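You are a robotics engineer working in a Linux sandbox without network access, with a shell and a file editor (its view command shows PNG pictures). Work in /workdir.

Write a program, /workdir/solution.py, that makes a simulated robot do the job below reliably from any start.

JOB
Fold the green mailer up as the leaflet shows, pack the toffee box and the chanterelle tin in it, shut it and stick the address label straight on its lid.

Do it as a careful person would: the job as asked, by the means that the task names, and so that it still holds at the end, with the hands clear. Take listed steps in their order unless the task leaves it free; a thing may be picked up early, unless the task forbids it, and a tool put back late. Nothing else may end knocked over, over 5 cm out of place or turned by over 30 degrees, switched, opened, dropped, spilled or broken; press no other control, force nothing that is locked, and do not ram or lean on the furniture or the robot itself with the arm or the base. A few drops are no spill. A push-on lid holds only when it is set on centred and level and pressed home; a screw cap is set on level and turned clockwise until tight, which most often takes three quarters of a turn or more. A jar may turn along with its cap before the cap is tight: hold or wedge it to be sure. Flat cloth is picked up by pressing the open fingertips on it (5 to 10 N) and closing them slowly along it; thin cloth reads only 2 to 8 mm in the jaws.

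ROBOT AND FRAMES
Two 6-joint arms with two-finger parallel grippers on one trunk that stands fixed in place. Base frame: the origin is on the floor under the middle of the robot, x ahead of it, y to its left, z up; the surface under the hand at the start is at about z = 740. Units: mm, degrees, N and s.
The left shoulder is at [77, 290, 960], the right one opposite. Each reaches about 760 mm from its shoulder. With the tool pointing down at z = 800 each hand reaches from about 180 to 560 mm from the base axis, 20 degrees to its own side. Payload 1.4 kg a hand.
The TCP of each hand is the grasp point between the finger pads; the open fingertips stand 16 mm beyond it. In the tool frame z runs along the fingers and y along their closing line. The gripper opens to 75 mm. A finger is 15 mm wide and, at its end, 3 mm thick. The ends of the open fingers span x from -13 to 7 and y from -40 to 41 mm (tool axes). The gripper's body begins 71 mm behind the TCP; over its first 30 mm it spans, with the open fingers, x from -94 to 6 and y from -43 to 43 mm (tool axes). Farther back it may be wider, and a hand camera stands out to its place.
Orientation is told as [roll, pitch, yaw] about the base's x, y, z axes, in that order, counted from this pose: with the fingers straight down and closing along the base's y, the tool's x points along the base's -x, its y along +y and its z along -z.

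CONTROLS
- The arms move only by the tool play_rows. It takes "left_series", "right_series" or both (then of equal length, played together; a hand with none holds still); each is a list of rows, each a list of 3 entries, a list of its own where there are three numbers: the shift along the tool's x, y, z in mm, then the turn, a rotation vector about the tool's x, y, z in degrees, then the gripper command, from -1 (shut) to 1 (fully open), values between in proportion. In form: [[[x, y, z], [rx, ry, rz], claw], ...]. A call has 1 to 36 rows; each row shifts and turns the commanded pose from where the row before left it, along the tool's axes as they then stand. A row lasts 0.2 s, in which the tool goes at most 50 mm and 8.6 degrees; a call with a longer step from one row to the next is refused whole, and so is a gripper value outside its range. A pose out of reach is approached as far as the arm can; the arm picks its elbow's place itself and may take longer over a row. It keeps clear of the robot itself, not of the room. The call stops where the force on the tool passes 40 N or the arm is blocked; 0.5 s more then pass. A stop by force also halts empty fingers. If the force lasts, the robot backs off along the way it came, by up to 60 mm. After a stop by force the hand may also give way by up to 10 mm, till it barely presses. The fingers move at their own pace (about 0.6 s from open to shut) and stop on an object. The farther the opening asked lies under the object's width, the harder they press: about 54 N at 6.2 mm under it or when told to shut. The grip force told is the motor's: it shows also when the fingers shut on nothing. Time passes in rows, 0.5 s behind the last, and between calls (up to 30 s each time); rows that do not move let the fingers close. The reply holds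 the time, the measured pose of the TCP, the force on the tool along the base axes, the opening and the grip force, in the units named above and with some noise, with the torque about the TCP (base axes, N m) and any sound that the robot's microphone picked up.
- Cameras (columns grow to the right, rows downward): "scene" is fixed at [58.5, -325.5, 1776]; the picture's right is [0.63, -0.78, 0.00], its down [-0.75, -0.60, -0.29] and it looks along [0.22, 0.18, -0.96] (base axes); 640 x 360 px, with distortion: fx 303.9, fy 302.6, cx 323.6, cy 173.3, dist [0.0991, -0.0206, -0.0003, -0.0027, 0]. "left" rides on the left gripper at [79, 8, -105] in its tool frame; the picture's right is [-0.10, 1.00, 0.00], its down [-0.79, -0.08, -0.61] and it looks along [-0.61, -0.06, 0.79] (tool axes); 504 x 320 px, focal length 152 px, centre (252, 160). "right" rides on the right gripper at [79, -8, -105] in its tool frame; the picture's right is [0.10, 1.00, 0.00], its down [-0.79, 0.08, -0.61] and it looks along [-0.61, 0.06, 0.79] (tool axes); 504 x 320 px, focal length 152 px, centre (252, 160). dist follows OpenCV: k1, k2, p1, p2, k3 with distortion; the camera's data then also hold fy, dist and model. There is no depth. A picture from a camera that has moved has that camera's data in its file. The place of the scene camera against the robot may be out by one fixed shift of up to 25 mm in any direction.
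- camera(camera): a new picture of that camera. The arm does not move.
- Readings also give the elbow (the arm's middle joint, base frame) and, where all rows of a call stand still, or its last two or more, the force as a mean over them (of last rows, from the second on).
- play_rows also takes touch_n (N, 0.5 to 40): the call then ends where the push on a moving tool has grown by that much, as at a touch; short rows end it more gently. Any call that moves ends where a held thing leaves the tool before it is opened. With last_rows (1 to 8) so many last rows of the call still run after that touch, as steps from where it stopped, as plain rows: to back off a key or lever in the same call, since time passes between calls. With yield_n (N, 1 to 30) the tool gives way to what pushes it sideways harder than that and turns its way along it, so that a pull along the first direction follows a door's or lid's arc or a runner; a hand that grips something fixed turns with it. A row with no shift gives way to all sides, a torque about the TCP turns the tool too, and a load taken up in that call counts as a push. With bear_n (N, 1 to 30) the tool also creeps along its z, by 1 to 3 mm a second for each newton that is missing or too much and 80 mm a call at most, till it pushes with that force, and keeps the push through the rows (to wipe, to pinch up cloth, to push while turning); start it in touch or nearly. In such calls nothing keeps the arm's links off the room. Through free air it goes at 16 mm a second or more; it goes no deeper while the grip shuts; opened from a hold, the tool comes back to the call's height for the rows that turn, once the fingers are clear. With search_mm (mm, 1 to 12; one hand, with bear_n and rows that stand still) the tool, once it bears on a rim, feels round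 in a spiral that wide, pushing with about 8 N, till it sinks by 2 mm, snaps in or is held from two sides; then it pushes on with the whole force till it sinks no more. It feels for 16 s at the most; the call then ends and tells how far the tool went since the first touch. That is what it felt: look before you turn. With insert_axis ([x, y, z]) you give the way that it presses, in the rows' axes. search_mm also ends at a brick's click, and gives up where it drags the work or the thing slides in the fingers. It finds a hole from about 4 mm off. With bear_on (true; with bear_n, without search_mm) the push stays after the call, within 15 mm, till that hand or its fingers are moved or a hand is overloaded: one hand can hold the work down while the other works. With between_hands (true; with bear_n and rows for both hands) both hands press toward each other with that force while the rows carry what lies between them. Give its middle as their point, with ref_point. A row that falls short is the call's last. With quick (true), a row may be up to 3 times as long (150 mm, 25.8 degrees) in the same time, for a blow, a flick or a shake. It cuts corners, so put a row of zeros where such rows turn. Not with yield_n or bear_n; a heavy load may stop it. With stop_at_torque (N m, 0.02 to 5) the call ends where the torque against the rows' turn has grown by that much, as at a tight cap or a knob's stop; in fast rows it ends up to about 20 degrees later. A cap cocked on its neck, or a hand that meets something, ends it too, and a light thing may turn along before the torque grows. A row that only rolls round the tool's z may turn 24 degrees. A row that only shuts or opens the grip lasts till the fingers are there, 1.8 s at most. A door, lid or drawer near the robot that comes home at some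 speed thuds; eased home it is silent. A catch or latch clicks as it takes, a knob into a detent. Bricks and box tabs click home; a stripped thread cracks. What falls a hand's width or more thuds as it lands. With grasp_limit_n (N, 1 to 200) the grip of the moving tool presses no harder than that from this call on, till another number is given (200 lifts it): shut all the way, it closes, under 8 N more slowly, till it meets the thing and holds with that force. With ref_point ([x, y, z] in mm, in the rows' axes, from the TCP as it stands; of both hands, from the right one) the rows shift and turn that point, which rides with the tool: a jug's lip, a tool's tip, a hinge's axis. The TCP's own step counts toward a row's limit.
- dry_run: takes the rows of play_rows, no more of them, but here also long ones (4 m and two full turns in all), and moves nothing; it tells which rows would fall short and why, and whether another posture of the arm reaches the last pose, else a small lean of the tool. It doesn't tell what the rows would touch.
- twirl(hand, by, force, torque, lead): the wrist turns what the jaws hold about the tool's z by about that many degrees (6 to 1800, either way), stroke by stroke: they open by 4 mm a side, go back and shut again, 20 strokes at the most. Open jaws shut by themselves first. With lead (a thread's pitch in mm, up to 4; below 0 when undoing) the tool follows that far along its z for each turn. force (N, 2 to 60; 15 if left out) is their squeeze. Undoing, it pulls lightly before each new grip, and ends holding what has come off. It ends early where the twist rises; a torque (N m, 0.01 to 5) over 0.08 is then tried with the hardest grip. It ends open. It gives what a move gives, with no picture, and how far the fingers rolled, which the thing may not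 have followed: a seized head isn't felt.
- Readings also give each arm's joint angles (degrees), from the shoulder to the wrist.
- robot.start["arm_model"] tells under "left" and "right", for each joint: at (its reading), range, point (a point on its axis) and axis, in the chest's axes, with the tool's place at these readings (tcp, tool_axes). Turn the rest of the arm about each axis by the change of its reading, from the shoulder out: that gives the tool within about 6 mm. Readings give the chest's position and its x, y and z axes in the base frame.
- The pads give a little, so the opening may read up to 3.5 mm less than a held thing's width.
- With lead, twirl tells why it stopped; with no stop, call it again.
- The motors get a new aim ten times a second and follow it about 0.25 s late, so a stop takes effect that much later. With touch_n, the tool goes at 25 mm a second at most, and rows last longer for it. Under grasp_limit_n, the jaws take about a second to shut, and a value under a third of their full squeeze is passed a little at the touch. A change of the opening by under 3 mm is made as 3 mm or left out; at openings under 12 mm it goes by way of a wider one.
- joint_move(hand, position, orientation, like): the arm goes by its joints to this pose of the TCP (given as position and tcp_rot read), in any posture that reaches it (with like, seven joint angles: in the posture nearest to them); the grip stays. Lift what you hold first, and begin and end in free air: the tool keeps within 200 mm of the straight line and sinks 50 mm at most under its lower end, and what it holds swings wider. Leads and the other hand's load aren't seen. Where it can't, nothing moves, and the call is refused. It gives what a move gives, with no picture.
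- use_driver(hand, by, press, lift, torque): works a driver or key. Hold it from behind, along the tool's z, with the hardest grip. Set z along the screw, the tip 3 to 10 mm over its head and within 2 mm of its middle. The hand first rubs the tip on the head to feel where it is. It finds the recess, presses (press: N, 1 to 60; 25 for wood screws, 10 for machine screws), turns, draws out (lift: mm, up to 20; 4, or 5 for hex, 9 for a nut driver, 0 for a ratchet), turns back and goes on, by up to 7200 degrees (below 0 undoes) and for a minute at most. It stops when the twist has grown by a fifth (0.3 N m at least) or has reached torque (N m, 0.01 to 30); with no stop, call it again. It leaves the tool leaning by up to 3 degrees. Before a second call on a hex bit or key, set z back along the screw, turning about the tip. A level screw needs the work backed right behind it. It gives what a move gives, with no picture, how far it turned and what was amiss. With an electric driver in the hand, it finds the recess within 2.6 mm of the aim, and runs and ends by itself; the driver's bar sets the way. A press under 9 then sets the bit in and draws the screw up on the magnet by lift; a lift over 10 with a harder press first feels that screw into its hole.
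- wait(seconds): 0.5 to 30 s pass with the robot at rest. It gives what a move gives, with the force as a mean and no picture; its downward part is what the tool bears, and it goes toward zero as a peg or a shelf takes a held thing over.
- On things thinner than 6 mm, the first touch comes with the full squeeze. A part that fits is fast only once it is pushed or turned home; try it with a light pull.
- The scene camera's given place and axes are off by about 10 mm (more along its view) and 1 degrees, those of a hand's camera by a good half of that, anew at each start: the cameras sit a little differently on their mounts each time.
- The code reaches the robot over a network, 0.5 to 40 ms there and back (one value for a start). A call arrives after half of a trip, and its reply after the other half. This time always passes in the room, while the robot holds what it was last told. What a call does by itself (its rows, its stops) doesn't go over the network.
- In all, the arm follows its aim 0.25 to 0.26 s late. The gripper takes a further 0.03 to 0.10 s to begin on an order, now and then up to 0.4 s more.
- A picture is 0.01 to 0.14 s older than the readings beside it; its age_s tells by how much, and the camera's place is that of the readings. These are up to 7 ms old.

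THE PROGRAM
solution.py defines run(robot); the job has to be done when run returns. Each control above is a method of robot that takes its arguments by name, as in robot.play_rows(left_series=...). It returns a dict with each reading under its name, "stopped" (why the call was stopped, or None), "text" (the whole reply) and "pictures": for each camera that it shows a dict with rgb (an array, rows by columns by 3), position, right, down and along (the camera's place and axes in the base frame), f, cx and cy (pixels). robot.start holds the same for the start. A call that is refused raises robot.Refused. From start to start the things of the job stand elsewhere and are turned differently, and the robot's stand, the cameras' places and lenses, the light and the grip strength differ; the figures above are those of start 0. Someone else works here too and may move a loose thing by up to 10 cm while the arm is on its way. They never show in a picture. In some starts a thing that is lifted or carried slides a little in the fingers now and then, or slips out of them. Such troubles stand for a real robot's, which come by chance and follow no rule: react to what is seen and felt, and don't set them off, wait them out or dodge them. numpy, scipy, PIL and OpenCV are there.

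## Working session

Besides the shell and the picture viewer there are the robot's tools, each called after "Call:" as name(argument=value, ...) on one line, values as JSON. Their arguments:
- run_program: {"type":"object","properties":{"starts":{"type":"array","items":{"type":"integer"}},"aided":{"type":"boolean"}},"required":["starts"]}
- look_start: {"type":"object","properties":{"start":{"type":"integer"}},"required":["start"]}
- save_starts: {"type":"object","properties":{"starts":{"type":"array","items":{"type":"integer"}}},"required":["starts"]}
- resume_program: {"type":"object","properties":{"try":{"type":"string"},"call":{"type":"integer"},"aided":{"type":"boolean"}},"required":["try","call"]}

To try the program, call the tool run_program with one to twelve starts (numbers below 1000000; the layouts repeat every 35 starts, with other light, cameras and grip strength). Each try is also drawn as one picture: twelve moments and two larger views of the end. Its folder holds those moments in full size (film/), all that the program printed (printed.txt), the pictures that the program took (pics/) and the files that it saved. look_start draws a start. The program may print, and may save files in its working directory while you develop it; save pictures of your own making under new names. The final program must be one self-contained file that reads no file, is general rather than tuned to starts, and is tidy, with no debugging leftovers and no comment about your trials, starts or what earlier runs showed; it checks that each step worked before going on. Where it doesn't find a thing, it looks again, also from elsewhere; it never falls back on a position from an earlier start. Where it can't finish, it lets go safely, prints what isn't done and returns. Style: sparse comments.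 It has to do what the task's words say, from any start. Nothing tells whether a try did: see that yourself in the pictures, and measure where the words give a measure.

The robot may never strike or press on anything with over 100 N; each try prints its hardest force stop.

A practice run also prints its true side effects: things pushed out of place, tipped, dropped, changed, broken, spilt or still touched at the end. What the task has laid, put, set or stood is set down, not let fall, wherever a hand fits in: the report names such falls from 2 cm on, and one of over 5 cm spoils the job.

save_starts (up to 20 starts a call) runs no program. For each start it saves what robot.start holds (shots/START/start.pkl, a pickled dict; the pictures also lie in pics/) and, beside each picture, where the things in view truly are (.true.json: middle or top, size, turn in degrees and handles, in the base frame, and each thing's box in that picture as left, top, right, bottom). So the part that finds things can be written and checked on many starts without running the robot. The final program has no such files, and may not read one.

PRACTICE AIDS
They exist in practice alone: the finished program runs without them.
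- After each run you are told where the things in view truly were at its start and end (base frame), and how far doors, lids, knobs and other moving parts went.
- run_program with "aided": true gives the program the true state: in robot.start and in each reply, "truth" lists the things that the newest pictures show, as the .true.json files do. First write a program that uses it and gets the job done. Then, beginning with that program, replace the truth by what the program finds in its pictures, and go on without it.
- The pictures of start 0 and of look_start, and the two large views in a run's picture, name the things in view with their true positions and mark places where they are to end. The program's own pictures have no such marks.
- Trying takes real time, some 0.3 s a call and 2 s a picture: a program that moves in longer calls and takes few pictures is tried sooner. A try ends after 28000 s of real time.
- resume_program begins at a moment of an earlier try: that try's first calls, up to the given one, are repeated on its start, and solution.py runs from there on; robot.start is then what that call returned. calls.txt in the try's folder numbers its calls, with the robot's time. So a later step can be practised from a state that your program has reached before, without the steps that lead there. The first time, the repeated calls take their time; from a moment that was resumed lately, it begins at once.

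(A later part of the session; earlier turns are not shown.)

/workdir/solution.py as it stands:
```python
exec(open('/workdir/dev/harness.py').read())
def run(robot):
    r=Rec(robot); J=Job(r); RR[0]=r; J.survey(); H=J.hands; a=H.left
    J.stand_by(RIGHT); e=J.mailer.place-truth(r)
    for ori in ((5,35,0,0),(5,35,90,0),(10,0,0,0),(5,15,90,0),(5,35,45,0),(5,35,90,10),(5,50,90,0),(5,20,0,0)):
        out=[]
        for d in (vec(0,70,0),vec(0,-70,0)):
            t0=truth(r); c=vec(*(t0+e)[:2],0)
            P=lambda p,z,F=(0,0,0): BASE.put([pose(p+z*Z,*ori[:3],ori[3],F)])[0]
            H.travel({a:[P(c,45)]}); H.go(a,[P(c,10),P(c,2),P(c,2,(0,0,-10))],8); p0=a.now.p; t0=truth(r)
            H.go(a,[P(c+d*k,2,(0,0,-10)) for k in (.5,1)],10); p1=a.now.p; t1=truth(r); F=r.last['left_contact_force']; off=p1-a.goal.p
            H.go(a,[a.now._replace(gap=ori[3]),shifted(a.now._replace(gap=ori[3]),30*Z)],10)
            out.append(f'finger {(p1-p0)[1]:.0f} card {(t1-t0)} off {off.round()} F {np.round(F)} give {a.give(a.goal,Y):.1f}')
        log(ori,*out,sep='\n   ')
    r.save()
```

```bash
cd /workdir; sed -i "s/log(ori,\*out,sep='\\\\n   ')/log(ori,'\\\\n   '.join(out))/" solution.py; tail -3 solution.py; ls runs | tail -8; grep -n "== 10" -A70 runs/086_start29/log.txt | cut -c1-260
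```

```text
            out.append(f'finger {(p1-p0)[1]:.0f} card {(t1-t0)} off {off.round()} F {np.round(F)} give {a.give(a.goal,Y):.1f}')
        log(ori,'\n   '.join(out))
    r.save()
084_start29
084_start4
085_start4
086_start2
086_start26
086_start29
086_start4
087_start1
152:== 10 fold the lid's flaps
153- [280] look True [387. 171.   1.] d [-1.  1.  0.] err [-9.  8.  2.] [(239, 0.81), (245, 0.8)] fr91/89 ba85/89 li-37/-40 tu8/8 lfe83/90 rfe81/90 lbe80/90 rbe77/90 lo88/90 ro88/90
154- [283] look False [387. 171.   1.] d [0. 0. 0.] err [-9.  8.  2.] [(228, 0.43), (230, 0.43)] fr91/89 ba85/89 li-37/-40 tu8/9 lfe83/90 rfe81/90 lbe80/90 rbe77/90 lo88/90 ro88/90
155- [287] look True [387. 173.   1.] d [1. 1. 0.] err [-9. 10.  2.] [(290, 0.82)] fr91/89 ba85/89 li-35/-40 tu8/9 lfe83/90 rfe82/90 lbe79/90 rbe77/90 lo88/90 ro88/90
156- [290] look False [387. 173.   1.] d [0. 0. 0.] err [-9. 10.  2.] [(214, 0.44), (219, 0.44)] fr91/89 ba85/89 li-35/-40 tu8/9 lfe83/90 rfe82/90 lbe79/90 rbe77/90 lo88/90 ro88/90
157- [291] r  off [ -2.9  -5.5 -12. ] F [ 2.  0. -8.] felt [3. 1. 2.] gap 2.3
158- [293] r  off [ -1.2  -4.9 -11.9] F [ 2.  1. -8.] felt [5. 0. 1.] gap 2.3
159- [295] look True [395. 102.  13.] d [-3.  2. -2.] err [-3. 10.  2.] [(120, 0.82)] fr91/89 ba91/91 li13/13 tu6/9 lfe84/90 rfe82/90 lbe84/90 rbe77/90 lo89/90 ro89/90
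160- [296] l  off [-0.8  4.4  0.9] F [ 4.  1. -3.] felt [-5.  2.  2.] gap 54.0
161- [300] look True [393. 105.  13.] d [-2.  3. -0.] err [-6. 13.  1.] [(116, 0.78), (118, 0.79)] fr92/89 ba91/90 li14/14 tu75/70 lfe85/90 rfe82/90 lbe84/90 rbe77/90 lo90/90 ro89/90
162- [301] l  off [ -0.3  10.8 -12.2] F [ 2.  0. -8.] felt [2. 2. 2.] gap 0.0
163- [305] look True [393.  92.  17.] d [  1. -13.   5.] err [-3.  8.  2.] [(162, 0.86)] fr92/89 ba90/90 li14/14 tu73/70 lfe85/90 rfe82/90 lbe84/90 rbe78/90 lo86/90 ro90/90 lw170/24
164- [306] r  off [  3.4  -9.1 -18.3] F [ 2.  1. -8.] felt [-3. -1.  0.] gap 0.0
165- [310] l  off [ -1.5  10.8 -13.9] F [ 2.  0. -8.] felt [-2.  0.  0.] gap 0.0
166- [314] look True [335.  21.  -0.] d [-51.  -4.  -0.] err [-4.  7.  2.] [(225, 0.76), (270, 0.89)] fr90/90 ba86/91 li10/3 tu70/70 lfe82/90 rfe81/90 lbe80/90 rbe78/90 lo85/90 ro87/90 lw100/21 rw4/1
167-## 10 ok @314 274s [339.  14.  -2.] fr90 ba91 li3 tu70 lfe90 lbe90 lw21 lo90 lr81 li99 rfe90 rbe90 rw1 ro90 rr81 ri98  
168-== 11 shut the lid
169- [316] look True [334.  20.  -0.] d [-0. -0. -0.] err [-5.  6.  2.] [(267, 0.88), (266, 0.89)] fr90/90 ba86/91 li11/3 tu60/70 lfe82/90 rfe81/90 lbe79/90 rbe77/90 lo85/90 ro86/90 lw99/21 rw3/1
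170- [319] look True [335.  21.  -0.] d [ 1.  0. -0.] err [-4.  7.  2.] [(282, 0.8)] fr90/90 ba86/91 li11/3 tu69/70 lfe82/90 rfe80/90 lbe80/90 rbe77/90 lo88/90 ro86/90 lw99/21 rw3/1
171- [320] l  off [-12.3  32.5 -33. ] F [  0.   0. -24.] felt [0. 0. 1.] gap 0.0
172- [322] look False [335.  21.  -0.] d [0. 0. 0.] err [-7. 14.  5.] [(82, 0.56), (102, 0.56)] fr90/90 ba86/91 li11/2 tu69/70 lfe82/90 rfe80/90 lbe80/90 rbe77/90 lo88/90 ro86/90 lw99/21 rw3/1
173- [324] look True [343.  11.  -8.] d [  8. -10.  -8.] err [ 1.  4. -3.] [(105, 0.65), (124, 0.68), (69, 0.37)] fr87/90 ba86/91 li9/2 tu69/70 lfe82/90 rfe79/90 lbe80/90 rbe79/90 lo92/90 ro88/90 lw99/21 rw2/1
174- [326] look True [344.  19.  -3.] d [1. 8. 5.] err [ 2. 12.  2.] [(79, 0.7), (112, 0.54)] fr88/90 ba87/91 li10/2 tu68/70 lfe82/90 rfe79/90 lbe80/90 rbe79/90 lo92/90 ro88/90 lw99/21 rw2/1
175- [327] r  off [ 6.1 -0.4  1.3] F [ 2. -0. -3.] felt [2. 1. 2.] gap 54.0
176- [328] r  off [ 8.8 -0.2  2.5] F [ 3. -0. -3.] felt [ 0. -0.  3.] gap 54.0
177- [329] r  off [8.3 0.7 3.8] F [ 2. -0. -2.] felt [ 0. -1.  5.] gap 45.6
178- [330] r  off [8.4 0.7 4.4] F [ 3. -0. -2.] felt [-1. -0.  4.] gap 42.2
179- [331] r  off [9.5 1.7 5.3] F [ 3. -0. -3.] felt [-1. -2.  4.] gap 38.8
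180- [332] r  off [10.4  2.2  6.7] F [ 3. -0. -3.] felt [2. 2. 4.] gap 38.8
181- [333] r  off [12.7  2.6  9.9] F [ 4. -0. -2.] felt [-1. -1.  4.] gap 38.8
182- [334] r  off [13.   3.  12.3] F [ 4. -0. -2.] felt [-2. -2.  7.] gap 35.7
183- [335] r  off [ 0.5 -6.7 -5.5] F [ -0.   0. -18.] felt [2. 1. 8.] gap 69.9
184- [341] look True [328.  -5.  -7.] d [-16. -23.  -4.] err [-3.  6.  2.] [(290, 0.79), (298, 0.86)] fr89/89 ba91/91 li52/68 tu108/102 lfe82/90 rfe80/90 lbe85/90 rbe83/90 lo88/90 ro88/90 lw89/-11 rw90/-14
185-!! [341] Setback: the lid did not stay shut.
186- [349] look True [327.  -5.  -8.] d [-0. -1. -0.] err [-4.  6.  1.] [(288, 0.9)] fr89/89 ba90/91 li47/68 tu108/102 lfe82/90 rfe79/90 lbe85/90 rbe83/90 lo87/90 ro86/90 lw89/-11 rw90/-14
187- [351] look True [327.  -5.  -8.] d [ 0.  0. -0.] err [-4.  6.  1.] [(284, 0.9), (284, 0.9)] fr89/89 ba90/91 li46/68 tu108/102 lfe81/90 rfe79/90 lbe85/90 rbe83/90 lo87/90 ro84/90 lw89/-11 rw90/-14
188- [354] look True [328.  -5.  -7.] d [0. 1. 0.] err [-3.  6.  2.] [(273, 0.83)] fr89/89 ba91/90 li52/68 tu106/102 lfe82/90 rfe78/90 lbe85/90 rbe83/90 lo88/90 ro84/90 lw89/-11 rw90/-14
189- [355] l  off [-5.3  5.1 -4.9] F [  0.   0. -24.] felt [ 0. -4. 16.] gap 0.0
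190- [357] look False [328.  -5.  -7.] d [0. 0. 0.] err [ -1. -11.   4.] [(110, 0.57), (110, 0.49)] fr89/89 ba91/90 li52/90 tu106/89 lfe82/90 rfe78/90 lbe85/90 rbe83/90 lo88/89 ro84/90 lw89/-27 rw90/-26
191- [359] look True [325.  10. -10.] d [-3. 15. -3.] err [-4.  4.  1.] [(129, 0.96)] fr90/89 ba90/90 li47/90 tu106/89 lfe82/90 rfe79/90 lbe85/90 rbe83/90 lo88/89 ro86/90 lw88/-27 rw90/-26
192- [361] look True [327.  13. -10.] d [ 2.  2. -0.] err [-2.  6.  1.] [(117, 0.76), (125, 0.74)] fr90/89 ba91/90 li46/90 tu109/89 lfe82/90 rfe79/90 lbe85/90 rbe83/90 lo88/89 ro86/90 lw88/-27 rw90/-26
193- [363] r  off [ 4.4 -3.7  0. ] F [ 3. -1. -3.] felt [1. 1. 2.] gap 52.4
194- [364] r  off [ 3.  -2.6  0.4] F [ 2. -0. -2.] felt [-0. -0.  1.] gap 46.7
195- [365] r  off [ 4.4 -2.8  0.1] F [ 3. -1. -2.] felt [ 0. -1.  1.] gap 42.6
196- [366] r  off [ 4.1 -3.2  0.7] F [ 3. -1. -3.] felt [-1. -4.  1.] gap 38.8
197- [367] r  off [ 4.3 -3.3  1.3] F [ 3. -1. -3.] felt [ 1.  2. -0.] gap 38.8
198- [368] r  off [ 3.8 -3.4  2.3] F [ 4. -1. -2.] felt [0. 0. 2.] gap 38.8
199- [369] r  off [ 3.1 -2.8  2.3] F [ 4. -1. -2.] felt [-1. -1.  2.] gap 38.8
200- [370] r  off [-12.7 -15.9  -6.3] F [ -0.   0. -18.] felt [-8. -1. 26.] gap 69.5
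201- [376] look True [325.  26. -11.] d [-2. 14. -1.] err [-4.  6.  2.] [(257, 0.81), (276, 0.89)] fr89/90 ba90/89 li55/80 tu113/97 lfe81/90 rfe80/90 lbe85/90 rbe84/90 lo87/90 ro87/90 lw90/-19 rw90/-19
202-!! [376] Setback: the lid did not stay shut.
203-## 11 FAIL @376 313s [329.  20. -13.] fr90 ba89 li80 tu97 lfe90 lbe90 lw-19 lo90 lr95 li84 rfe90 rbe90 rw-19 ro90 rr95 ri86  
```

Call:
run_program(starts=[28], aided=true)

```text
start 28: the program ran to its end; ended at 166 s after 92 calls; force stops 4, the hardest at 40 N; side effects: none; picture: runs/088_start28/film.png
truly, at the start (base frame, mm): green mailer middle [390.0, -7.0, 741.0], turned -85.0 degrees; toffee box middle [438.0, 402.0, 749.0], turned 180.0 degrees; green mailer inside top [394.0, -7.0, 743.0], turned -85.0 degrees; chanterelle tin middle [559.0, 314.0, 749.0], turned 11.0 degrees; address label middle [548.0, -293.0, 815.0], turned -81.0 degrees; green mailer left inner wall middle [374.0, 183.0, 741.0], turned to 0.0 degrees (shut 90.0, open 0.0); green mailer right front ear middle [314.0, -129.0, 741.0], turned to -0.0 degrees (shut 90.0, open 0.0); green mailer left wall top middle [377.0, 150.0, 741.0], turned to 0.0 degrees (shut 90.0, open 0.0); green mailer left outer wall middle [380.0, 117.0, 741.0], turned to -0.0 degrees (shut 90.0, open 0.0); green mailer front wall middle [304.0, -14.0, 741.0], turned to 0.0 degrees (shut 90.0, open 0.0); green mailer right outer wall middle [400.0, -131.0, 741.0], turned to -0.0 degrees (shut 90.0, open 0.0); green mailer right wall top middle [403.0, -164.0, 741.0], turned to 0.0 degrees (shut 90.0, open 0.0); green mailer left back ear middle [466.0, 115.0, 741.0], turned to 0.0 degrees (shut 90.0, open 0.0); green mailer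 left front ear middle [295.0, 100.0, 741.0], turned to -0.0 degrees (shut 90.0, open 0.0); green mailer right inner wall middle [406.0, -198.0, 741.0], turned to 0.0 degrees (shut 90.0, open 0.0); green mailer right back ear middle [485.0, -114.0, 741.0], turned to 0.0 degrees (shut 90.0, open 0.0)
truly, at the end (base frame, mm): green mailer middle [399.0, 122.0, 741.0], turned -96.0 degrees; toffee box middle [438.0, 402.0, 749.0], turned 180.0 degrees; green mailer inside top [403.0, 122.0, 743.0], turned -96.0 degrees; chanterelle tin middle [559.0, 314.0, 749.0], turned 11.0 degrees; address label middle [548.0, -293.0, 815.0], turned -81.0 degrees; green mailer front wall middle [312.0, 131.0, 742.0], turned to 0.2 degrees (shut 90.0, open 0.0); green mailer back wall middle [485.0, 114.0, 741.0], turned to -0.0 degrees (shut 90.0, open 0.0); green mailer left outer wall middle [411.0, 246.0, 742.0], turned to 0.0 degrees (shut 90.0, open 0.0); green mailer right outer wall middle [386.0, -1.0, 742.0], turned to 0.3 degrees (shut 90.0, open 0.0); green mailer left front ear middle [325.0, 245.0, 742.0], turned to 0.1 degrees (shut 90.0, open 0.0); green mailer right front ear middle [302.0, 17.0, 742.0], turned to 0.1 degrees (shut 90.0, open 0.0); green mailer left back ear middle [496.0, 228.0, 742.0], turned to 0.1 degrees (shut 90.0, open 0.0); green mailer right back ear middle [472.0, -1.0, 742.0], turned to 0.3 degrees (shut 90.0, open 0.0); green mailer left wall top middle [415.0, 280.0, 742.0], turned to -0.0 degrees (shut 90.0, open 0.0); green mailer right wall top middle [383.0, -35.0, 742.0], turned to 0.0 degrees (shut 90.0, open 0.0); green mailer lid middle [570.0, 105.0, 741.0], turned to 0.0 degrees (shut 90.0, open 0.0)
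truly, parts that move: green mailer left inner wall turns from 90 (shut) to 0 (open) degrees: 0 at the start, 0 to 0 on the way, 0 at the end; green mailer right front ear turns from 90 (shut) to 0 (open) degrees: -0 at the start, -0 to 0.1 on the way, 0.1 at the end; green mailer left wall top turns from 90 (shut) to 0 (open) degrees: 0 at the start, 0 to 0 on the way, -0 at the end; green mailer left outer wall turns from 90 (shut) to 0 (open) degrees: -0 at the start, -0 to 0.5 on the way, 0 at the end; green mailer front wall turns from 90 (shut) to 0 (open) degrees: 0 at the start, 0 to 0.2 on the way, 0.2 at the end; green mailer right outer wall turns from 90 (shut) to 0 (open) degrees: -0 at the start, -0 to 0.3 on the way, 0.3 at the end; green mailer right wall top turns from 90 (shut) to 0 (open) degrees: 0 at the start, 0 to 0 on the way, 0 at the end; green mailer left back ear turns from 90 (shut) to 0 (open) degrees: 0 at the start, 0 to 0.1 on the way, 0.1 at the end
```

```bash
cd /workdir; cat runs/088_start28/log.txt; sed -n 1,151p runs/086_start29/log.txt | cut -c1-200 | sed -n 1,30p
```

```text
 [30] l  off [-1.   2.3 -2.6] F [  0.   0. -10.] felt [ 1. -0. 10.] gap 0.0
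 [31] l  off [ 2.6 -2.2 -2. ] F [  0.   0. -10.] felt [ 3. -5.  4.] gap 0.0
 [34] l  off [-0.4  2.2 -2.8] F [  0.   0. -10.] felt [-1.  1. 11.] gap 0.0
 [35] l  off [ 1.9  8.9 -3.2] F [  0.   0. -10.] felt [ 0.  7. 15.] gap 0.0
(5, 35, 0, 0) finger 65 card [ 0. 43. -3.] off [ 3. -2. -2.] F [ 3. -5.  4.] give 2.0
   finger -63 card [  6. -60.   1.] off [ 2.  9. -3.] F [ 0.  7. 15.] give 2.5
 [38] l  off [-2.4  3.6 -1.3] F [  0.   0. -10.] felt [-3.  2. 12.] gap 0.0
 [39] l  off [-2.1 -5.1 -0.1] F [  0.   0. -10.] felt [ 2. -4.  3.] gap 0.0
 [42] l  off [-2.3  1.8 -1.5] F [  0.   0. -10.] felt [-4.  2. 15.] gap 0.0
  > 43 ['stopped in row 5 (left hand): the force on the tool passed its limit at 40 N (the readings are from after the stop); the commanded pose is now the measured one']
 [43] l FAILED off [-1.4 62.4  0. ] F [  0.   0. -10.] felt [-4.  2.  4.] gap 0.0
(5, 35, 90, 0) finger 61 card [-3. 40. -3.] off [-2. -5. -0.] F [ 2. -4.  3.] give 3.0
   finger -9 card [ 1. -5.  0.] off [-1. 62.  0.] F [-4.  2.  4.] give 3.5
 [46] l  off [-4.1  1.7 -2.9] F [  0.   0. -10.] felt [-3.  2. 13.] gap 0.0
 [47] l  off [  2.6 -18.8  -2.1] F [  0.   0. -10.] felt [ 3. -5.  6.] gap 0.0
 [50] l  off [-3.3  1.3 -2.8] F [  0.   0. -10.] felt [-1.  0. 11.] gap 0.0
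 [51] l  off [-7.7 29.2 -2.5] F [  0.   0. -10.] felt [-5.  9.  7.] gap 0.0
(10, 0, 0, 0) finger 49 card [ 3. 28. -1.] off [  3. -19.  -2.] F [ 3. -5.  6.] give 3.6
   finger -42 card [ -1. -24.   1.] off [-8. 29. -2.] F [-5.  9.  7.] give 4.1
 [54] l  off [-4.2  2.9 -2.1] F [  0.   0. -10.] felt [-3.  1.  9.] gap 0.0
 [55] l  off [  1.9 -18.6  -1.9] F [  0.   0. -10.] felt [ 2. -5.  8.] gap 0.0
 [58] l  off [-3.6  2.1 -2.9] F [  0.   0. -10.] felt [-0. -0. 13.] gap 0.0
 [59] l  off [-8.3 37.  -3.5] F [  0.   0. -10.] felt [-0.  8. 14.] gap 0.0
(5, 15, 90, 0) finger 49 card [ 4. 32. -2.] off [  2. -19.  -2.] F [ 2. -5.  8.] give 3.6
   finger -35 card [ -2. -30.   2.] off [-8. 37. -3.] F [-0.  8. 14.] give 4.0
 [62] l  off [-4.7  2.4 -1.6] F [  0.   0. -10.] felt [ 1.  4. 16.] gap 0.0
 [63] l  off [ 1.5 -5.2 -0.6] F [  0.   0. -10.] felt [ 0. -1.  9.] gap 0.0
 [66] l  off [-5.4  1.5 -1.4] F [  0.   0. -10.] felt [-0.  2. 18.] gap 0.0
  > 67 ['stopped in row 4 (left hand): the force on the tool passed its limit at 40 N (the readings are from after the stop); the commanded pose is now the measured one']
 [67] l FAILED off [-4.3 61.7  0.6] F [  0.   0. -10.] felt [-3.  2.  4.] gap 0.0
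(5, 35, 45, 0) finger 62 card [ 0. 39. -2.] off [ 2. -5. -1.] F [ 0. -1.  9.] give 2.4
   finger -10 card [ 2. -6.  0.] off [-4. 62.  1.] F [-3.  2.  4.] give 2.7
 [70] l  off [-2.4  2.7 -1.1] F [  0.   0. -10.] felt [-0.  3. 17.] gap 9.9
 [71] l  off [-1.  -7.9 -0.3] F [  0.   0. -10.] felt [ 1. -3. 10.] gap 9.9
 [74] l  off [-2.8  0.9 -1.4] F [  0.   0. -10.] felt [-3.  2. 13.] gap 9.9
  > 75 ['stopped in row 4 (left hand): the force on the tool passed its limit at 40 N (the readings are from after the stop); the commanded pose is now the measured one']
 [75] l FAILED off [-2.7 68.2 -0.1] F [  0.   0. -10.] felt [-4.  3.  7.] gap 9.9
(5, 35, 90, 10) finger 59 card [-2. 37. -2.] off [-1. -8. -0.] F [ 1. -3. 10.] give 2.6
   finger -3 card [ 0. -1.  0.] off [-3. 68. -0.] F [-4.  3.  7.] give 3.0
 [78] l  off [ 3.8 -1.1 -0.9] F [  0.   0. -10.] felt [ 1. -0. 11.] gap 0.0
 [79] l  off [ 0.8 -4.8 -0.5] F [  0.   0. -10.] felt [ 1. -1. 10.] gap 0.0
 [82] l  off [ 1.5 -2.3 -1. ] F [  0.   0. -10.] felt [ 0. -1. 11.] gap 0.0
 [83] l  off [-0.2 -2.1 -1. ] F [  0.   0. -10.] felt [-0.  0. 10.] gap 0.0
(5, 50, 90, 0) finger 66 card [0. 0. 0.] off [ 1. -5. -1.] F [ 1. -1. 10.] give 1.9
   finger -70 card [0. 0. 0.] off [-0. -2. -1.] F [-0.  0. 10.] give 2.1
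 [86] l  off [-4.1  2.2 -3.3] F [  0.   0. -10.] felt [ 1. -0. 13.] gap 0.0
 [87] l  off [ 1.5 -5.9 -2.2] F [  0.   0. -10.] felt [ 2. -4.  3.] gap 0.0
 [90] l  off [-3.1  0.4 -3.2] F [  0.   0. -10.] felt [-2.  1. 14.] gap 0.0
  > 91 ['stopped in row 5 (left hand): the force on the tool passed its limit at 40 N (the readings are from after the stop); the commanded pose is now the measured one']
 [91] l FAILED off [-4.1 61.1 -1.5] F [  0.   0. -10.] felt [-3.  1.  3.] gap 0.0
(5, 20, 0, 0) finger 62 card [ 2. 38. -2.] off [ 2. -6. -2.] F [ 2. -4.  3.] give 2.5
   finger -9 card [ 0. -3.  0.] off [-4. 61. -2.] F [-3.  1.  3.] give 2.9
== 0 find the mailer, the goods and the label
## 0 ok @27 91s [415. 198. -40.]   
{'front wall': array([386., 115.,  90.]), 'back wall': array([386.,  70.,  90.]), 'right ears': array([434., 160.,   0.]), 'left side': array([434., 145.,   0.]), 'right side': array([386., 205.,   0.
== 1 make room for folding
 [29] good cha True [356. 451.  59.] err [-18.   5.] 1
 [30] l  off [ 0.8 -1.3 -3.3] F [  0.   0. -12.] felt [-1. -1.  9.] gap 0.0
 [31] l  off [ -3.7 -13.1  -2.9] F [  0.   0. -12.] felt [-2. -4.  6.] gap 0.0
 [33] good cha True [355. 489.  60.] err [-19.   7.] 2
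## 1 ok @33 46s [415. 198. -40.]   
== 2 raise the front wall
 [37] look True [404. 209. -38.] d [ 1.  4. -0.] err [-11.  11.   2.] [(259, 0.84)] 
 [38] l  off [-0.5  1.8 -3. ] F [ 0.  0. -8.] felt [-4. -2.  7.] gap 0.0
 [38] r  off [-0.1 -1.4 -0.9] F [ 0.  0. -8.] felt [ 0. -1. 11.] gap 0.0
 [39] l  off [ 0.9 -2.  -0.1] F [-1. -3. -8.] felt [2. 0. 4.] gap 0.0
 [39] r  off [-5.2  0.  -1.8] F [ 3.  1. -8.] felt [-8. -3.  7.] gap 0.0
 [42] look True [382. 135.  33.] d [ -6.  24. -28.] err [-9. 10.  3.] [(33, 0.21), (144, 0.79)] 
 [46] look True [383. 138.  32.] d [ 1.  3. -1.] err [-8. 13.  2.] [(205, 0.85)] 
 [47] l  off [-0.8  0.9 -2.5] F [ 0.  0. -8.] felt [2. 1. 8.] gap 0.0
 [47] r  off [-0.5 -0.5 -2.5] F [ 0.  0. -8.] felt [ 5. -0.  6.] gap 0.0
 [48] l  off [ 1.7 -1.4 -1.5] F [-3. -1. -8.] felt [ 5. -1.  6.] gap 0.0
 [48] r  off [-4.5  3.9 -1. ] F [-0.  3. -8.] felt [-1. -1.  7.] gap 0.0
 [51] look True [345.  50.  76.] d [-17.  10. -14.] err [-3.  8.  3.] [(196, 0.87)] 
 [55] look True [346.  49.  76.] d [ 0. -1. -0.] err [-2.  7.  3.] [(167, 0.83)] 
 [56] l  off [ 0.2  1.9 -2.5] F [ 0.  0. -8.] felt [-3. -2.  7.] gap 0.0
 [56] r  off [-0.8  1.2 -2.2] F [ 0.  0. -8.] felt [ 0. -0.  8.] gap 0.0
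 [57] l  off [-1.  -0.  -1.9] F [-3. -0. -8.] felt [6. 2. 6.] gap 0.0
 [57] r  off [-1.5 -0.2 -1.6] F [ 1.  3. -8.] felt [-10.  -4.   8.] gap 0.0
 [60] look True [356.  40.  88.] d [-6.  0. -2.] err [-3.  8.  3.] [(189, 0.86)] 
 [63] look True [356.  40.  88.] d [ 0. -0.  0.] err [-3.  8.  3.] [(109, 0.83)] 
 [64] l  off [-2.9  3.1 -4.2] F [ -0.  -2. -22.] felt [ 0.  5. 23.] gap 0.0
```

```bash
cd /workdir; cat dev/ov.py; cat /tmp/tr.py; cat /tmp/fold.py; cat dev/hooks.py; python3 /tmp/tr.py 086_start29 289 312 2>&1 | cut -c1-220
```

```text
# overlay: python3 dev/ov.py run staterun call [call..]  (calls as numbered in log.txt: the look ends at that call). Uses truth + gauge.
import sys,glob,pickle,os; sys.path.insert(0,'/workdir'); os.chdir('/tmp/mock')
exec(open('/workdir/dev/harness.py').read())
def rundir(x): return sorted(glob.glob('/workdir/runs/*'))[-1] if x=='last' else sorted(glob.glob(f'/workdir/runs/{x}*'))[0]
def load(run,call):
    """views and the Bench state saved at the look that ended at this call"""
    L=pickle.load(open(f'{rundir(run)}/look{call}.pk','rb')); V=[]
    for arm,q,rgb,hid,tab,f,c in L['views']:
        v=View.__new__(View); v.arm,v.joints,v.rgb,v.hidden,v.table,v.focal,v.centre=arm,q,rgb.astype(np.float32)+.5,hid,tab,f,c
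        v.red=v.rgb[...,0]; v.size=vec(*v.red.shape[::-1]); v.locate(); v.log=np.log((v.rgb+6)/(tab+6)); v.green=v.log[...,1]-v.log[...,0]
        v.card=np.where(v.green>.33,1.,np.where(v.red>.35*tab[0],-1.,0.)); v.card[hid&(v.card<0)]=0; V.append(v)
    L['views']=V; return L
def _fa():
    def from_above(self, image, points):
        q = self.pixels(points).astype(np.float32)
        q[self.sample(self.hidden, q, 0) > 0] = -9
        return cv2.remap(image, q[..., 0], q[..., 1], cv2.INTER_LINEAR, borderValue=(np.nan,) * 3)

    View.from_above=from_above
_fa()
def draw(v,place,folds):
    im=np.clip(v.rgb*1.2,0,255).astype(np.uint8)[:,:,::-1].copy(); im[v.hidden]//=2; im=cv2.resize(im,None,fx=2,fy=2)
    fr=panel_frames(Frame.on_table(*place),folds); pts,n=v.silhouette(fr)
    for name,p in pts.items():
        for q in (v.pixels(fr[name].world(p))+.5)*2: cv2.circle(im,tuple(map(int,q)),1,(0,0,255),-1)
    return im

if sys.argv[0].endswith('ov.py'):
    ims=[]
    for c in sys.argv[2:]:
        L=load(sys.argv[1],c); ims+=[cv2.putText(draw(v,L['place'],L['folds']),c+v.arm.name,(5,30),0,1,(0,255,255),2) for v in L['views']]
    ims+=[ims[0]*0]*(len(ims)%2); cv2.imwrite('/tmp/a.png',cv2.resize(np.vstack([np.hstack(ims[i:i+2]) for i in range(0,len(ims),2)]),None,fx=.55,fy=.55,interpolation=cv2.INTER_AREA))
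# trace: python3 /tmp/tr.py run from to  -> truth folds + hand tips per call
import sys; A=sys.argv[1:]; sys.argv=['x']; exec(open('/workdir/dev/ov.py').read())
d=rundir(A[0]); st,lg=pickle.load(open(d+'/rec.pk','rb')); n0=len(open(d+'/calls.txt').read().strip().split('\n'))-len(lg)
class R: truth={}
r=R(); r.truth={}
for t in st.get('truth',[]): r.truth[t['name'].replace('green mailer ','')]=t
for i,(n,k,rep) in enumerate(lg,n0+1):
    for t in rep.get('truth',[]): r.truth[t['name'].replace('green mailer ','')]=t
    if int(A[1])<=i<=int(A[2]) and n!='camera':
        M=Frame.on_table(*truth(r)); o=''
        for h in('left','right'):
            if n!='play_rows' or h+'_series' in k:
                Rm=Rotation.from_euler('xyz',rep[h+'_tcp_rot'],degrees=True).as_matrix()@POINTING_DOWN
                o+=f" {h[0]}{M.local(np.array(rep[h+'_position'])+Rm@TIP).round()} F{(np.array(rep[h+'_contact_force'])@M.R).round()} g{rep[h+'_finger_gap']}"
        print(i,n[:4],o,truth(r),tfolds(r),rep['stopped'] or '')
# python3 /tmp/fold.py run from to name... -> those folds per call (only when changed)
import sys,glob,pickle
A=sys.argv[1:]
d=sorted(glob.glob(f'/workdir/runs/{A[0]}*'))[0]
st,lg=pickle.load(open(d+'/rec.pk','rb')); n0=len(open(d+'/calls.txt').read().strip().split('\n'))-len(lg)
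T={'fr':'front wall','ba':'back wall','li':'lid','tu':'tuck flap'}
for h in('left','right'): T.update({h[0]+'fe':f'{h} front ear',h[0]+'be':f'{h} back ear',h[0]+'w':f'{h} lid wing',h[0]+'o':f'{h} outer wall',h[0]+'r':f'{h} wall top',h[0]+'i_':f'{h} inner wall'})
tr={}; last=None; out=[]
for i,(n,k,rep) in enumerate(lg,n0+1):
    for t in rep.get('truth',[]): tr[t['name'].replace('green mailer ','')]=t
    if int(A[1])<=i<=int(A[2]):
        v='/'.join(f"{tr[T[a]]['now']:.0f}" for a in A[3:])
        if v!=last: out.append(f'{i}:{v}')
        last=v
print(d[14:],A[3:],' '.join(out))
import pickle,glob,time,os
np.set_printoptions(precision=1,suppress=True,linewidth=170)
class Rec:
    def __init__(s,robot,n=0):
        s.r=robot; s.n=n; s.Refused=robot.Refused; s.log=[]; s.truth={}
        s.start=dict(robot.start); s.note(s.start)
        if 'arm_model' not in s.start: s.start['arm_model']=pickle.load(open('/workdir/shots/10/start.pkl','rb'))['arm_model']
    def note(s,r):
        s.last=r
        s.seen={t['name'].replace('green mailer ',''):t for t in r.get('truth',[])}; s.truth.update(s.seen)
    def __getattr__(s,name):
        if name.startswith('__'): raise AttributeError(name)
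        def call(**kw):
            r=getattr(s.r,name)(**kw); s.n+=1; s.note(r)
            s.log.append((name,kw,r))
            extra=[l for l in r['text'].split('\n') if l and not l.startswith(('clock','left_','right_','chest','left joints','right joints','stops so far'))]
            if extra and name!='camera': log('  >',s.n,[e[:160] for e in extra])
            return r
        return call
    def save(s): pickle.dump((s.start,s.log),open('rec.pk','wb'))
class Replay:
    Refused=RuntimeError
    def __init__(s,run):
        s.start,s.log=pickle.load(open(run+'/rec.pk','rb')); s.i=0
    def __getattr__(s,name):
        def call(**kw):
            n,k,r=s.log[s.i]; s.i+=1; assert n==name,(n,name,s.i); return r
        return call
291 play  r[ 54. -78.  85.] F[3. 1. 2.] g2.3 [390. 163.  -1.] fr89 ba91 li12 tu9 lfe90 lbe90 lo90 lr79 li100 rfe90 rbe90 ro90 rr81 ri98 
292 play  l[-63. 300. 173.] F[-3. -2. -1.] g74.9 [390. 163.  -1.] fr89 ba91 li12 tu9 lfe90 lbe90 lo90 lr79 li100 rfe90 rbe90 ro90 rr81 ri98 
293 play  r[ 54. -79.  89.] F[ 5. -0.  1.] g2.3 [398.  92.  11.] fr89 ba91 li13 tu9 lfe90 lbe90 lo90 lr79 li100 rfe90 rbe90 rw-1 ro90 rr81 ri98 
294 play  l[ 68.  29. 263.] F[-4.  4. -2.] g60.0 [398.  92.  11.] fr89 ba91 li13 tu9 lfe90 lbe90 lo90 lr79 li100 rfe90 rbe90 rw-1 ro90 rr81 ri98 
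296 play  l[ 27.  20. 160.] F[-5.  3.  2.] g54.0 [398.  92.  12.] fr89 ba90 li14 tu120 lfe90 lbe90 lo90 lr79 li100 rfe90 rbe90 ro90 rr81 ri98 
297 wait  l[ 26.  20. 160.] F[-3.  1.  3.] g54.0 r[ 53. -80.  88.] F[-2.  0.  2.] g2.3 [399.  92.  12.] fr89 ba90 li14 tu120 lfe90 lbe90 lo90 lr79 li100 rfe90 rbe90 rw-1 ro90 rr81 ri98 
298 play  l[ 39.  59. 255.] F[ 3. -3.  2.] g60.0 [399.  92.  12.] fr89 ba90 li14 tu70 lfe90 lbe90 lo90 lr79 li100 rfe90 rbe90 rw-1 ro90 rr81 ri98 
299 play  l[102. 168. 145.] F[2. 1. 2.] g50.2 [399.  92.  12.] fr89 ba90 li14 tu70 lfe90 lbe90 lo90 lr79 li100 rfe90 rbe90 rw-1 ro90 rr81 ri98 
301 play  l[55. 74. 94.] F[3. 1. 2.] g0.0 [397.  85.  15.] fr89 ba90 li14 tu70 lfe90 lbe90 lw26 lo90 lr81 li99 rfe90 rbe90 rw3 ro90 rr81 ri98 
302 wait  l[55. 74. 94.] F[2. 1. 2.] g0.0 r[ 52. -78.  88.] F[-1. -3.  3.] g2.3 [397.  85.  15.] fr89 ba90 li14 tu70 lfe90 lbe90 lw26 lo90 lr81 li99 rfe90 rbe90 rw3 ro90 rr81 ri98 
303 play  r[  31. -160.  137.] F[-1.  1. -2.] g40.3 [396.  84.  15.] fr89 ba90 li14 tu70 lfe90 lbe90 lw25 lo90 lr81 li99 rfe90 rbe90 rw1 ro90 rr81 ri98 
304 play  r[  96. -166.  146.] F[-5.  2. -0.] g50.5 [396.  84.  15.] fr89 ba90 li14 tu70 lfe90 lbe90 lw24 lo90 lr81 li99 rfe90 rbe90 rw1 ro90 rr81 ri98 
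306 play  r[ 94. -71.  84.] F[-3. -1.  0.] g0.0 [365.  91.   3.] fr89 ba91 li12 tu70 lfe90 lbe90 lw21 lo90 lr81 li99 rfe90 rbe90 rw1 ro90 rr81 ri98 
307 wait  l[68. 76. 92.] F[0. 1. 2.] g0.0 r[ 95. -71.  84.] F[-2. -1.  0.] g0.0 [365.  91.   3.] fr89 ba91 li12 tu70 lfe90 lbe90 lw21 lo90 lr81 li99 rfe90 rbe90 rw1 ro90 rr81 ri98 
308 play  r[ 106. -151.  130.] F[ 3.  1. -1.] g50.2 [364.  90.   3.] fr89 ba91 li11 tu70 lfe90 lbe90 lw21 lo90 lr81 li99 rfe90 rbe90 rw2 ro90 rr81 ri98 
309 play  r[ -58. -314.  172.] F[ 2. -0.  0.] g74.9 [362.  89.   3.] fr90 ba91 li10 tu70 lfe90 lbe90 lw21 lo90 lr81 li99 rfe90 rbe90 rw2 ro90 rr81 ri98 
310 play  l[75. 72. 93.] F[-2.  0.  0.] g0.0 [350.  17.  -7.] fr90 ba91 li7 tu70 lfe90 lbe90 lw20 lo90 lr81 li99 rfe90 rbe90 rw1 ro90 rr81 ri98 
311 play  l[ 86. 155. 133.] F[-1. -2. -2.] g49.8 [339.  14.  -2.] fr90 ba91 li3 tu70 lfe90 lbe90 lw21 lo90 lr81 li99 rfe90 rbe90 rw1 ro90 rr81 ri98 
312 play  l[-19. 215. 172.] F[ 0.  1. -1.] g74.9 [339.  14.  -2.] fr90 ba91 li3 tu70 lfe90 lbe90 lw21 lo90 lr81 li99 rfe90 rbe90 rw1 ro90 rr81 ri98 
```

```bash
cd /workdir; for s in 2 26 29; do echo "--- $s"; grep -n "== 3" -A28 runs/086_start$s/log.txt | cut -d- -f2- | cut -c1-170 | awk '/== 4/{exit} {print}' | tail -14; done; python3 /tmp/fold.py 086_start2 0 400 fr ba li lo lr li_ lbe; python3 /tmp/fold.py 086_start26 90 400 fr ba li lo lr li_ lbe
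```

```text
--- 2
 [130] r  off [-0.8 -4.7 -3.1] F [ -0.   2. -22.] felt [ 3. -1. 23.] gap 0.0
 [132] look True [384. -64.  92.] d [-1. -4. -0.] err [-16.   1.  -0.] [(121, 0.8)] fr83/82 tu15/10
 [133] l  off [ 1.8  0.7 -0.2] F [ 0. -6. -1.] felt [-2.  4.  0.] gap 0.0
 [134] l  off [ 1.4  1.  -2.2] F [ 0. -6. -3.] felt [-2.  5.  1.] gap 0.0
 [135] l  off [-0.8  4.9 -7.1] F [ 0. -8. -5.] felt [0. 9. 3.] gap 0.0
 [136] l  off [-1.6  5.  -6.9] F [ 0. -8. -8.] felt [-2. 10.  9.] gap 0.0
 [137] l  off [-1.9  6.3 -6.4] F [ 0. -6. -9.] felt [ 0. 11. 13.] gap 0.0
 [138] l  off [-2.2  7.7 -4.2] F [  0.  -5. -10.] felt [-2. 15. 16.] gap 0.0
 [139] l  off [-2.8  8.5 -2.4] F [  0.  -5. -12.] felt [ 1. 14. 20.] gap 0.0
 [140] l  off [-3.4  8.5 -2.1] F [  0.  -4. -13.] felt [-1. 15. 21.] gap 0.0
 [141] l  off [-2.9  7.8 -3.2] F [  0.  -4. -14.] felt [ 1. 15. 20.] gap 0.0
 [142] l  off [-2.8  7.6 -3.6] F [  0.  -4. -14.] felt [ 0. 14. 20.] gap 0.0
 [149] look True [387. -66.  92.] d [ 3. -2. -0.] err [-13.  -0.  -0.] [(238, 0.92), (235, 0.93)] fr82/81 ba87/87 li-34/-32 tu13/7 lfe-9/-10 rfe-1/-10 lbe-29/-30 rbe-31/-
## 3 ok @149 181s [400. -66.  92.] fr81 ba87 li-32 tu7 lfe-10 lbe-30 rfe-10 rbe-30  
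--- 26
 [125] r  off [-0.8 -5.2 -2.4] F [  0.   2. -22.] felt [ 1. -2. 21.] gap 0.0
 [127] look True [374. -34.  86.] d [-0. -3. -0.] err [-8. -1. -1.] [(113, 0.8)] fr84/79 tu15/11
 [128] l  off [ 0.3 -4.2  8.5] F [-0. -6. -1.] felt [-4.  4.  4.] gap 0.0
 [129] l  off [ 0.4 -5.1  8. ] F [-0. -6. -3.] felt [-2.  4.  4.] gap 0.0
 [130] l  off [ 0.9 -4.2  7.5] F [-0. -5. -3.] felt [3. 3. 5.] gap 0.0
 [131] l  off [ 0.8 -4.3  7. ] F [-0. -7. -7.] felt [-3.  4.  9.] gap 0.0
 [132] l  off [ 1.1 -4.7  6. ] F [ -1.  -9. -13.] felt [-1.  4. 12.] gap 0.0
 [133] l  off [ 0.9 -4.5  5.6] F [ -1.  -9. -18.] felt [-0.  3. 16.] gap 0.0
 [134] l  off [ 0.9 -4.5  4.8] F [ -1.  -9. -23.] felt [-2.  4. 21.] gap 0.0
 [135] l  off [ 1.8 -4.6  1.4] F [ -1.  -8. -26.] felt [-1. -2. 19.] gap 0.0
 [136] l  off [ 2.5 -4.2 -2.1] F [ -1.  -8. -26.] felt [-1. -3. 16.] gap 0.0
 [137] l  off [ 2.7 -4.5 -2.1] F [ -1.  -8. -24.] felt [-1. -3. 14.] gap 0.0
 [144] look True [376. -37.  86.] d [ 2. -3. -0.] err [-6. -5. -1.] [(223, 0.89), (223, 0.91)] fr80/78 ba88/90 li-36/-37 tu11/8 lfe-3/-0 rfe0/-0 lbe-39/-41 rbe-47/-41
## 3 ok @144 180s [382. -32.  87.] fr78 ba90 li-37 tu8 lbe-41 rbe-41  
--- 29
 [153] r  off [-0.7 -2.6 -3.8] F [  0.   2. -22.] felt [-3. -4. 23.] gap 0.0
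 [155] look True [381.  82.  90.] d [ 0. -5.  1.] err [-9.  7.  1.] [(116, 0.82)] fr85/79 tu18/12
 [156] l  off [ 1.7 -6.7  8.5] F [ 0. -6. -1.] felt [2. 5. 3.] gap 0.0
 [157] l  off [ 1.7 -6.8  7.4] F [ 0. -6. -3.] felt [3. 5. 4.] gap 0.0
 [158] l  off [ 1.3 -4.2  7.5] F [ 0. -3. -2.] felt [0. 6. 8.] gap 0.0
 [159] l  off [ 1.4 -5.5  6.4] F [ 0. -6. -6.] felt [1. 5. 8.] gap 0.0
 [160] l  off [ 1.  -5.   6.1] F [  0.  -7. -10.] felt [ 3.  7. 10.] gap 0.0
 [161] l  off [ 0.4 -4.7  5.5] F [  0.  -8. -15.] felt [-0.  7. 17.] gap 0.0
 [162] l  off [ 0.5 -4.7  4.8] F [  0.  -8. -21.] felt [ 3.  6. 19.] gap 0.0
 [163] l  off [ 0.9 -5.3  0.1] F [  0.  -8. -25.] felt [-1. -0. 17.] gap 0.0
 [164] l  off [ 1.2 -5.4 -0.2] F [  0.  -8. -24.] felt [ 2. -0. 15.] gap 0.0
 [165] l  off [ 1.1 -5.9  0.1] F [  0.  -7. -22.] felt [ 2.  0. 14.] gap 0.0
 [172] look True [383.  82.  90.] d [ 2. -0. -0.] err [-7.  6.  1.] [(211, 0.89), (216, 0.89)] fr74/78 ba89/90 li-38/-40 tu6/8 lfe-2/-1 rfe-0/-1 lbe-37/-42 rbe-41/-42
## 3 ok @172 210s [390.  76.  89.] fr78 ba90 li-40 tu8 lbe-42 rbe-42  
086_start26 ['fr', 'ba', 'li', 'lo', 'lr', 'li_', 'lbe'] 90:0/-0/0/0/0/-0/1 94:0/0/0/0/0/-0/1 98:28/0/0/0/0/-0/1 100:9/0/0/0/0/-0/1 103:140/0/-0/0/0/-0/0 104:142/0/-0/0/0/-0/0 105:84/0/-0/0/0/-0/0 106:84/-0/0/0/0/-0/0 125:79/-0/0/0/0/-0/0 128:79/98/11/0/0/-0/0 129:79/109/-3/0/0/-0/0 130:79/118/-16/0/0/-0/0 131:79/127/-29/0/0/-0/0 132:79/137/-41/0/0/-0/-3 133:79/143/-49/0/0/-0/-17 134:79/148/-55/0/0/-0/-31 135:79/155/-62/0/0/-0/-55 136:78/158/-66/0/0/-0/-69 137:78/159/-67/0/0/-0/-72 138:78/159/-67/0/0/-0/-73 139:78/90/-37/0/0/-0/-41 149:90/88/-37/0/0/-0/-41 153:90/81/-37/0/0/-0/-41 163:84/81/-37/0/0/-0/-41 168:90/81/-37/0/0/-0/-41 169:88/81/-37/0/0/-0/-39 172:88/79/-37/0/0/-0/136 174:88/79/-37/0/0/-0/80 184:88/92/-37/0/0/-0/90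 186:88/91/-37/0/0/-0/80 189:88/90/-37/0/0/-0/80 190:89/90/-37/1/0/-0/80 191:89/90/-37/7/4/4/80 192:89/84/-37/90/58/14/90 193:89/84/-37/90/83/12/90 194:88/85/-37/90/80/100/90 195:89/88/-37/90/80/99/90 199:89/88/-36/90/80/99/90 206:90/88/-36/90/80/99/90 207:90/88/-37/90/80/99/90 215:90/88/-37/90/80/100/90 217:90/88/-37/90/80/99/90 225:90/88/-37/90/82/98/90Traceback (most recent call last):
  File "/tmp/fold.py", line 12, in <module>
    v='/'.join(f"{tr[T[a]]['now']:.0f}" for a in A[3:])
  File "/tmp/fold.py", line 12, in <genexpr>
    v='/'.join(f"{tr[T[a]]['now']:.0f}" for a in A[3:])
                  ~~^^^^^^
KeyError: 'front wall'
```

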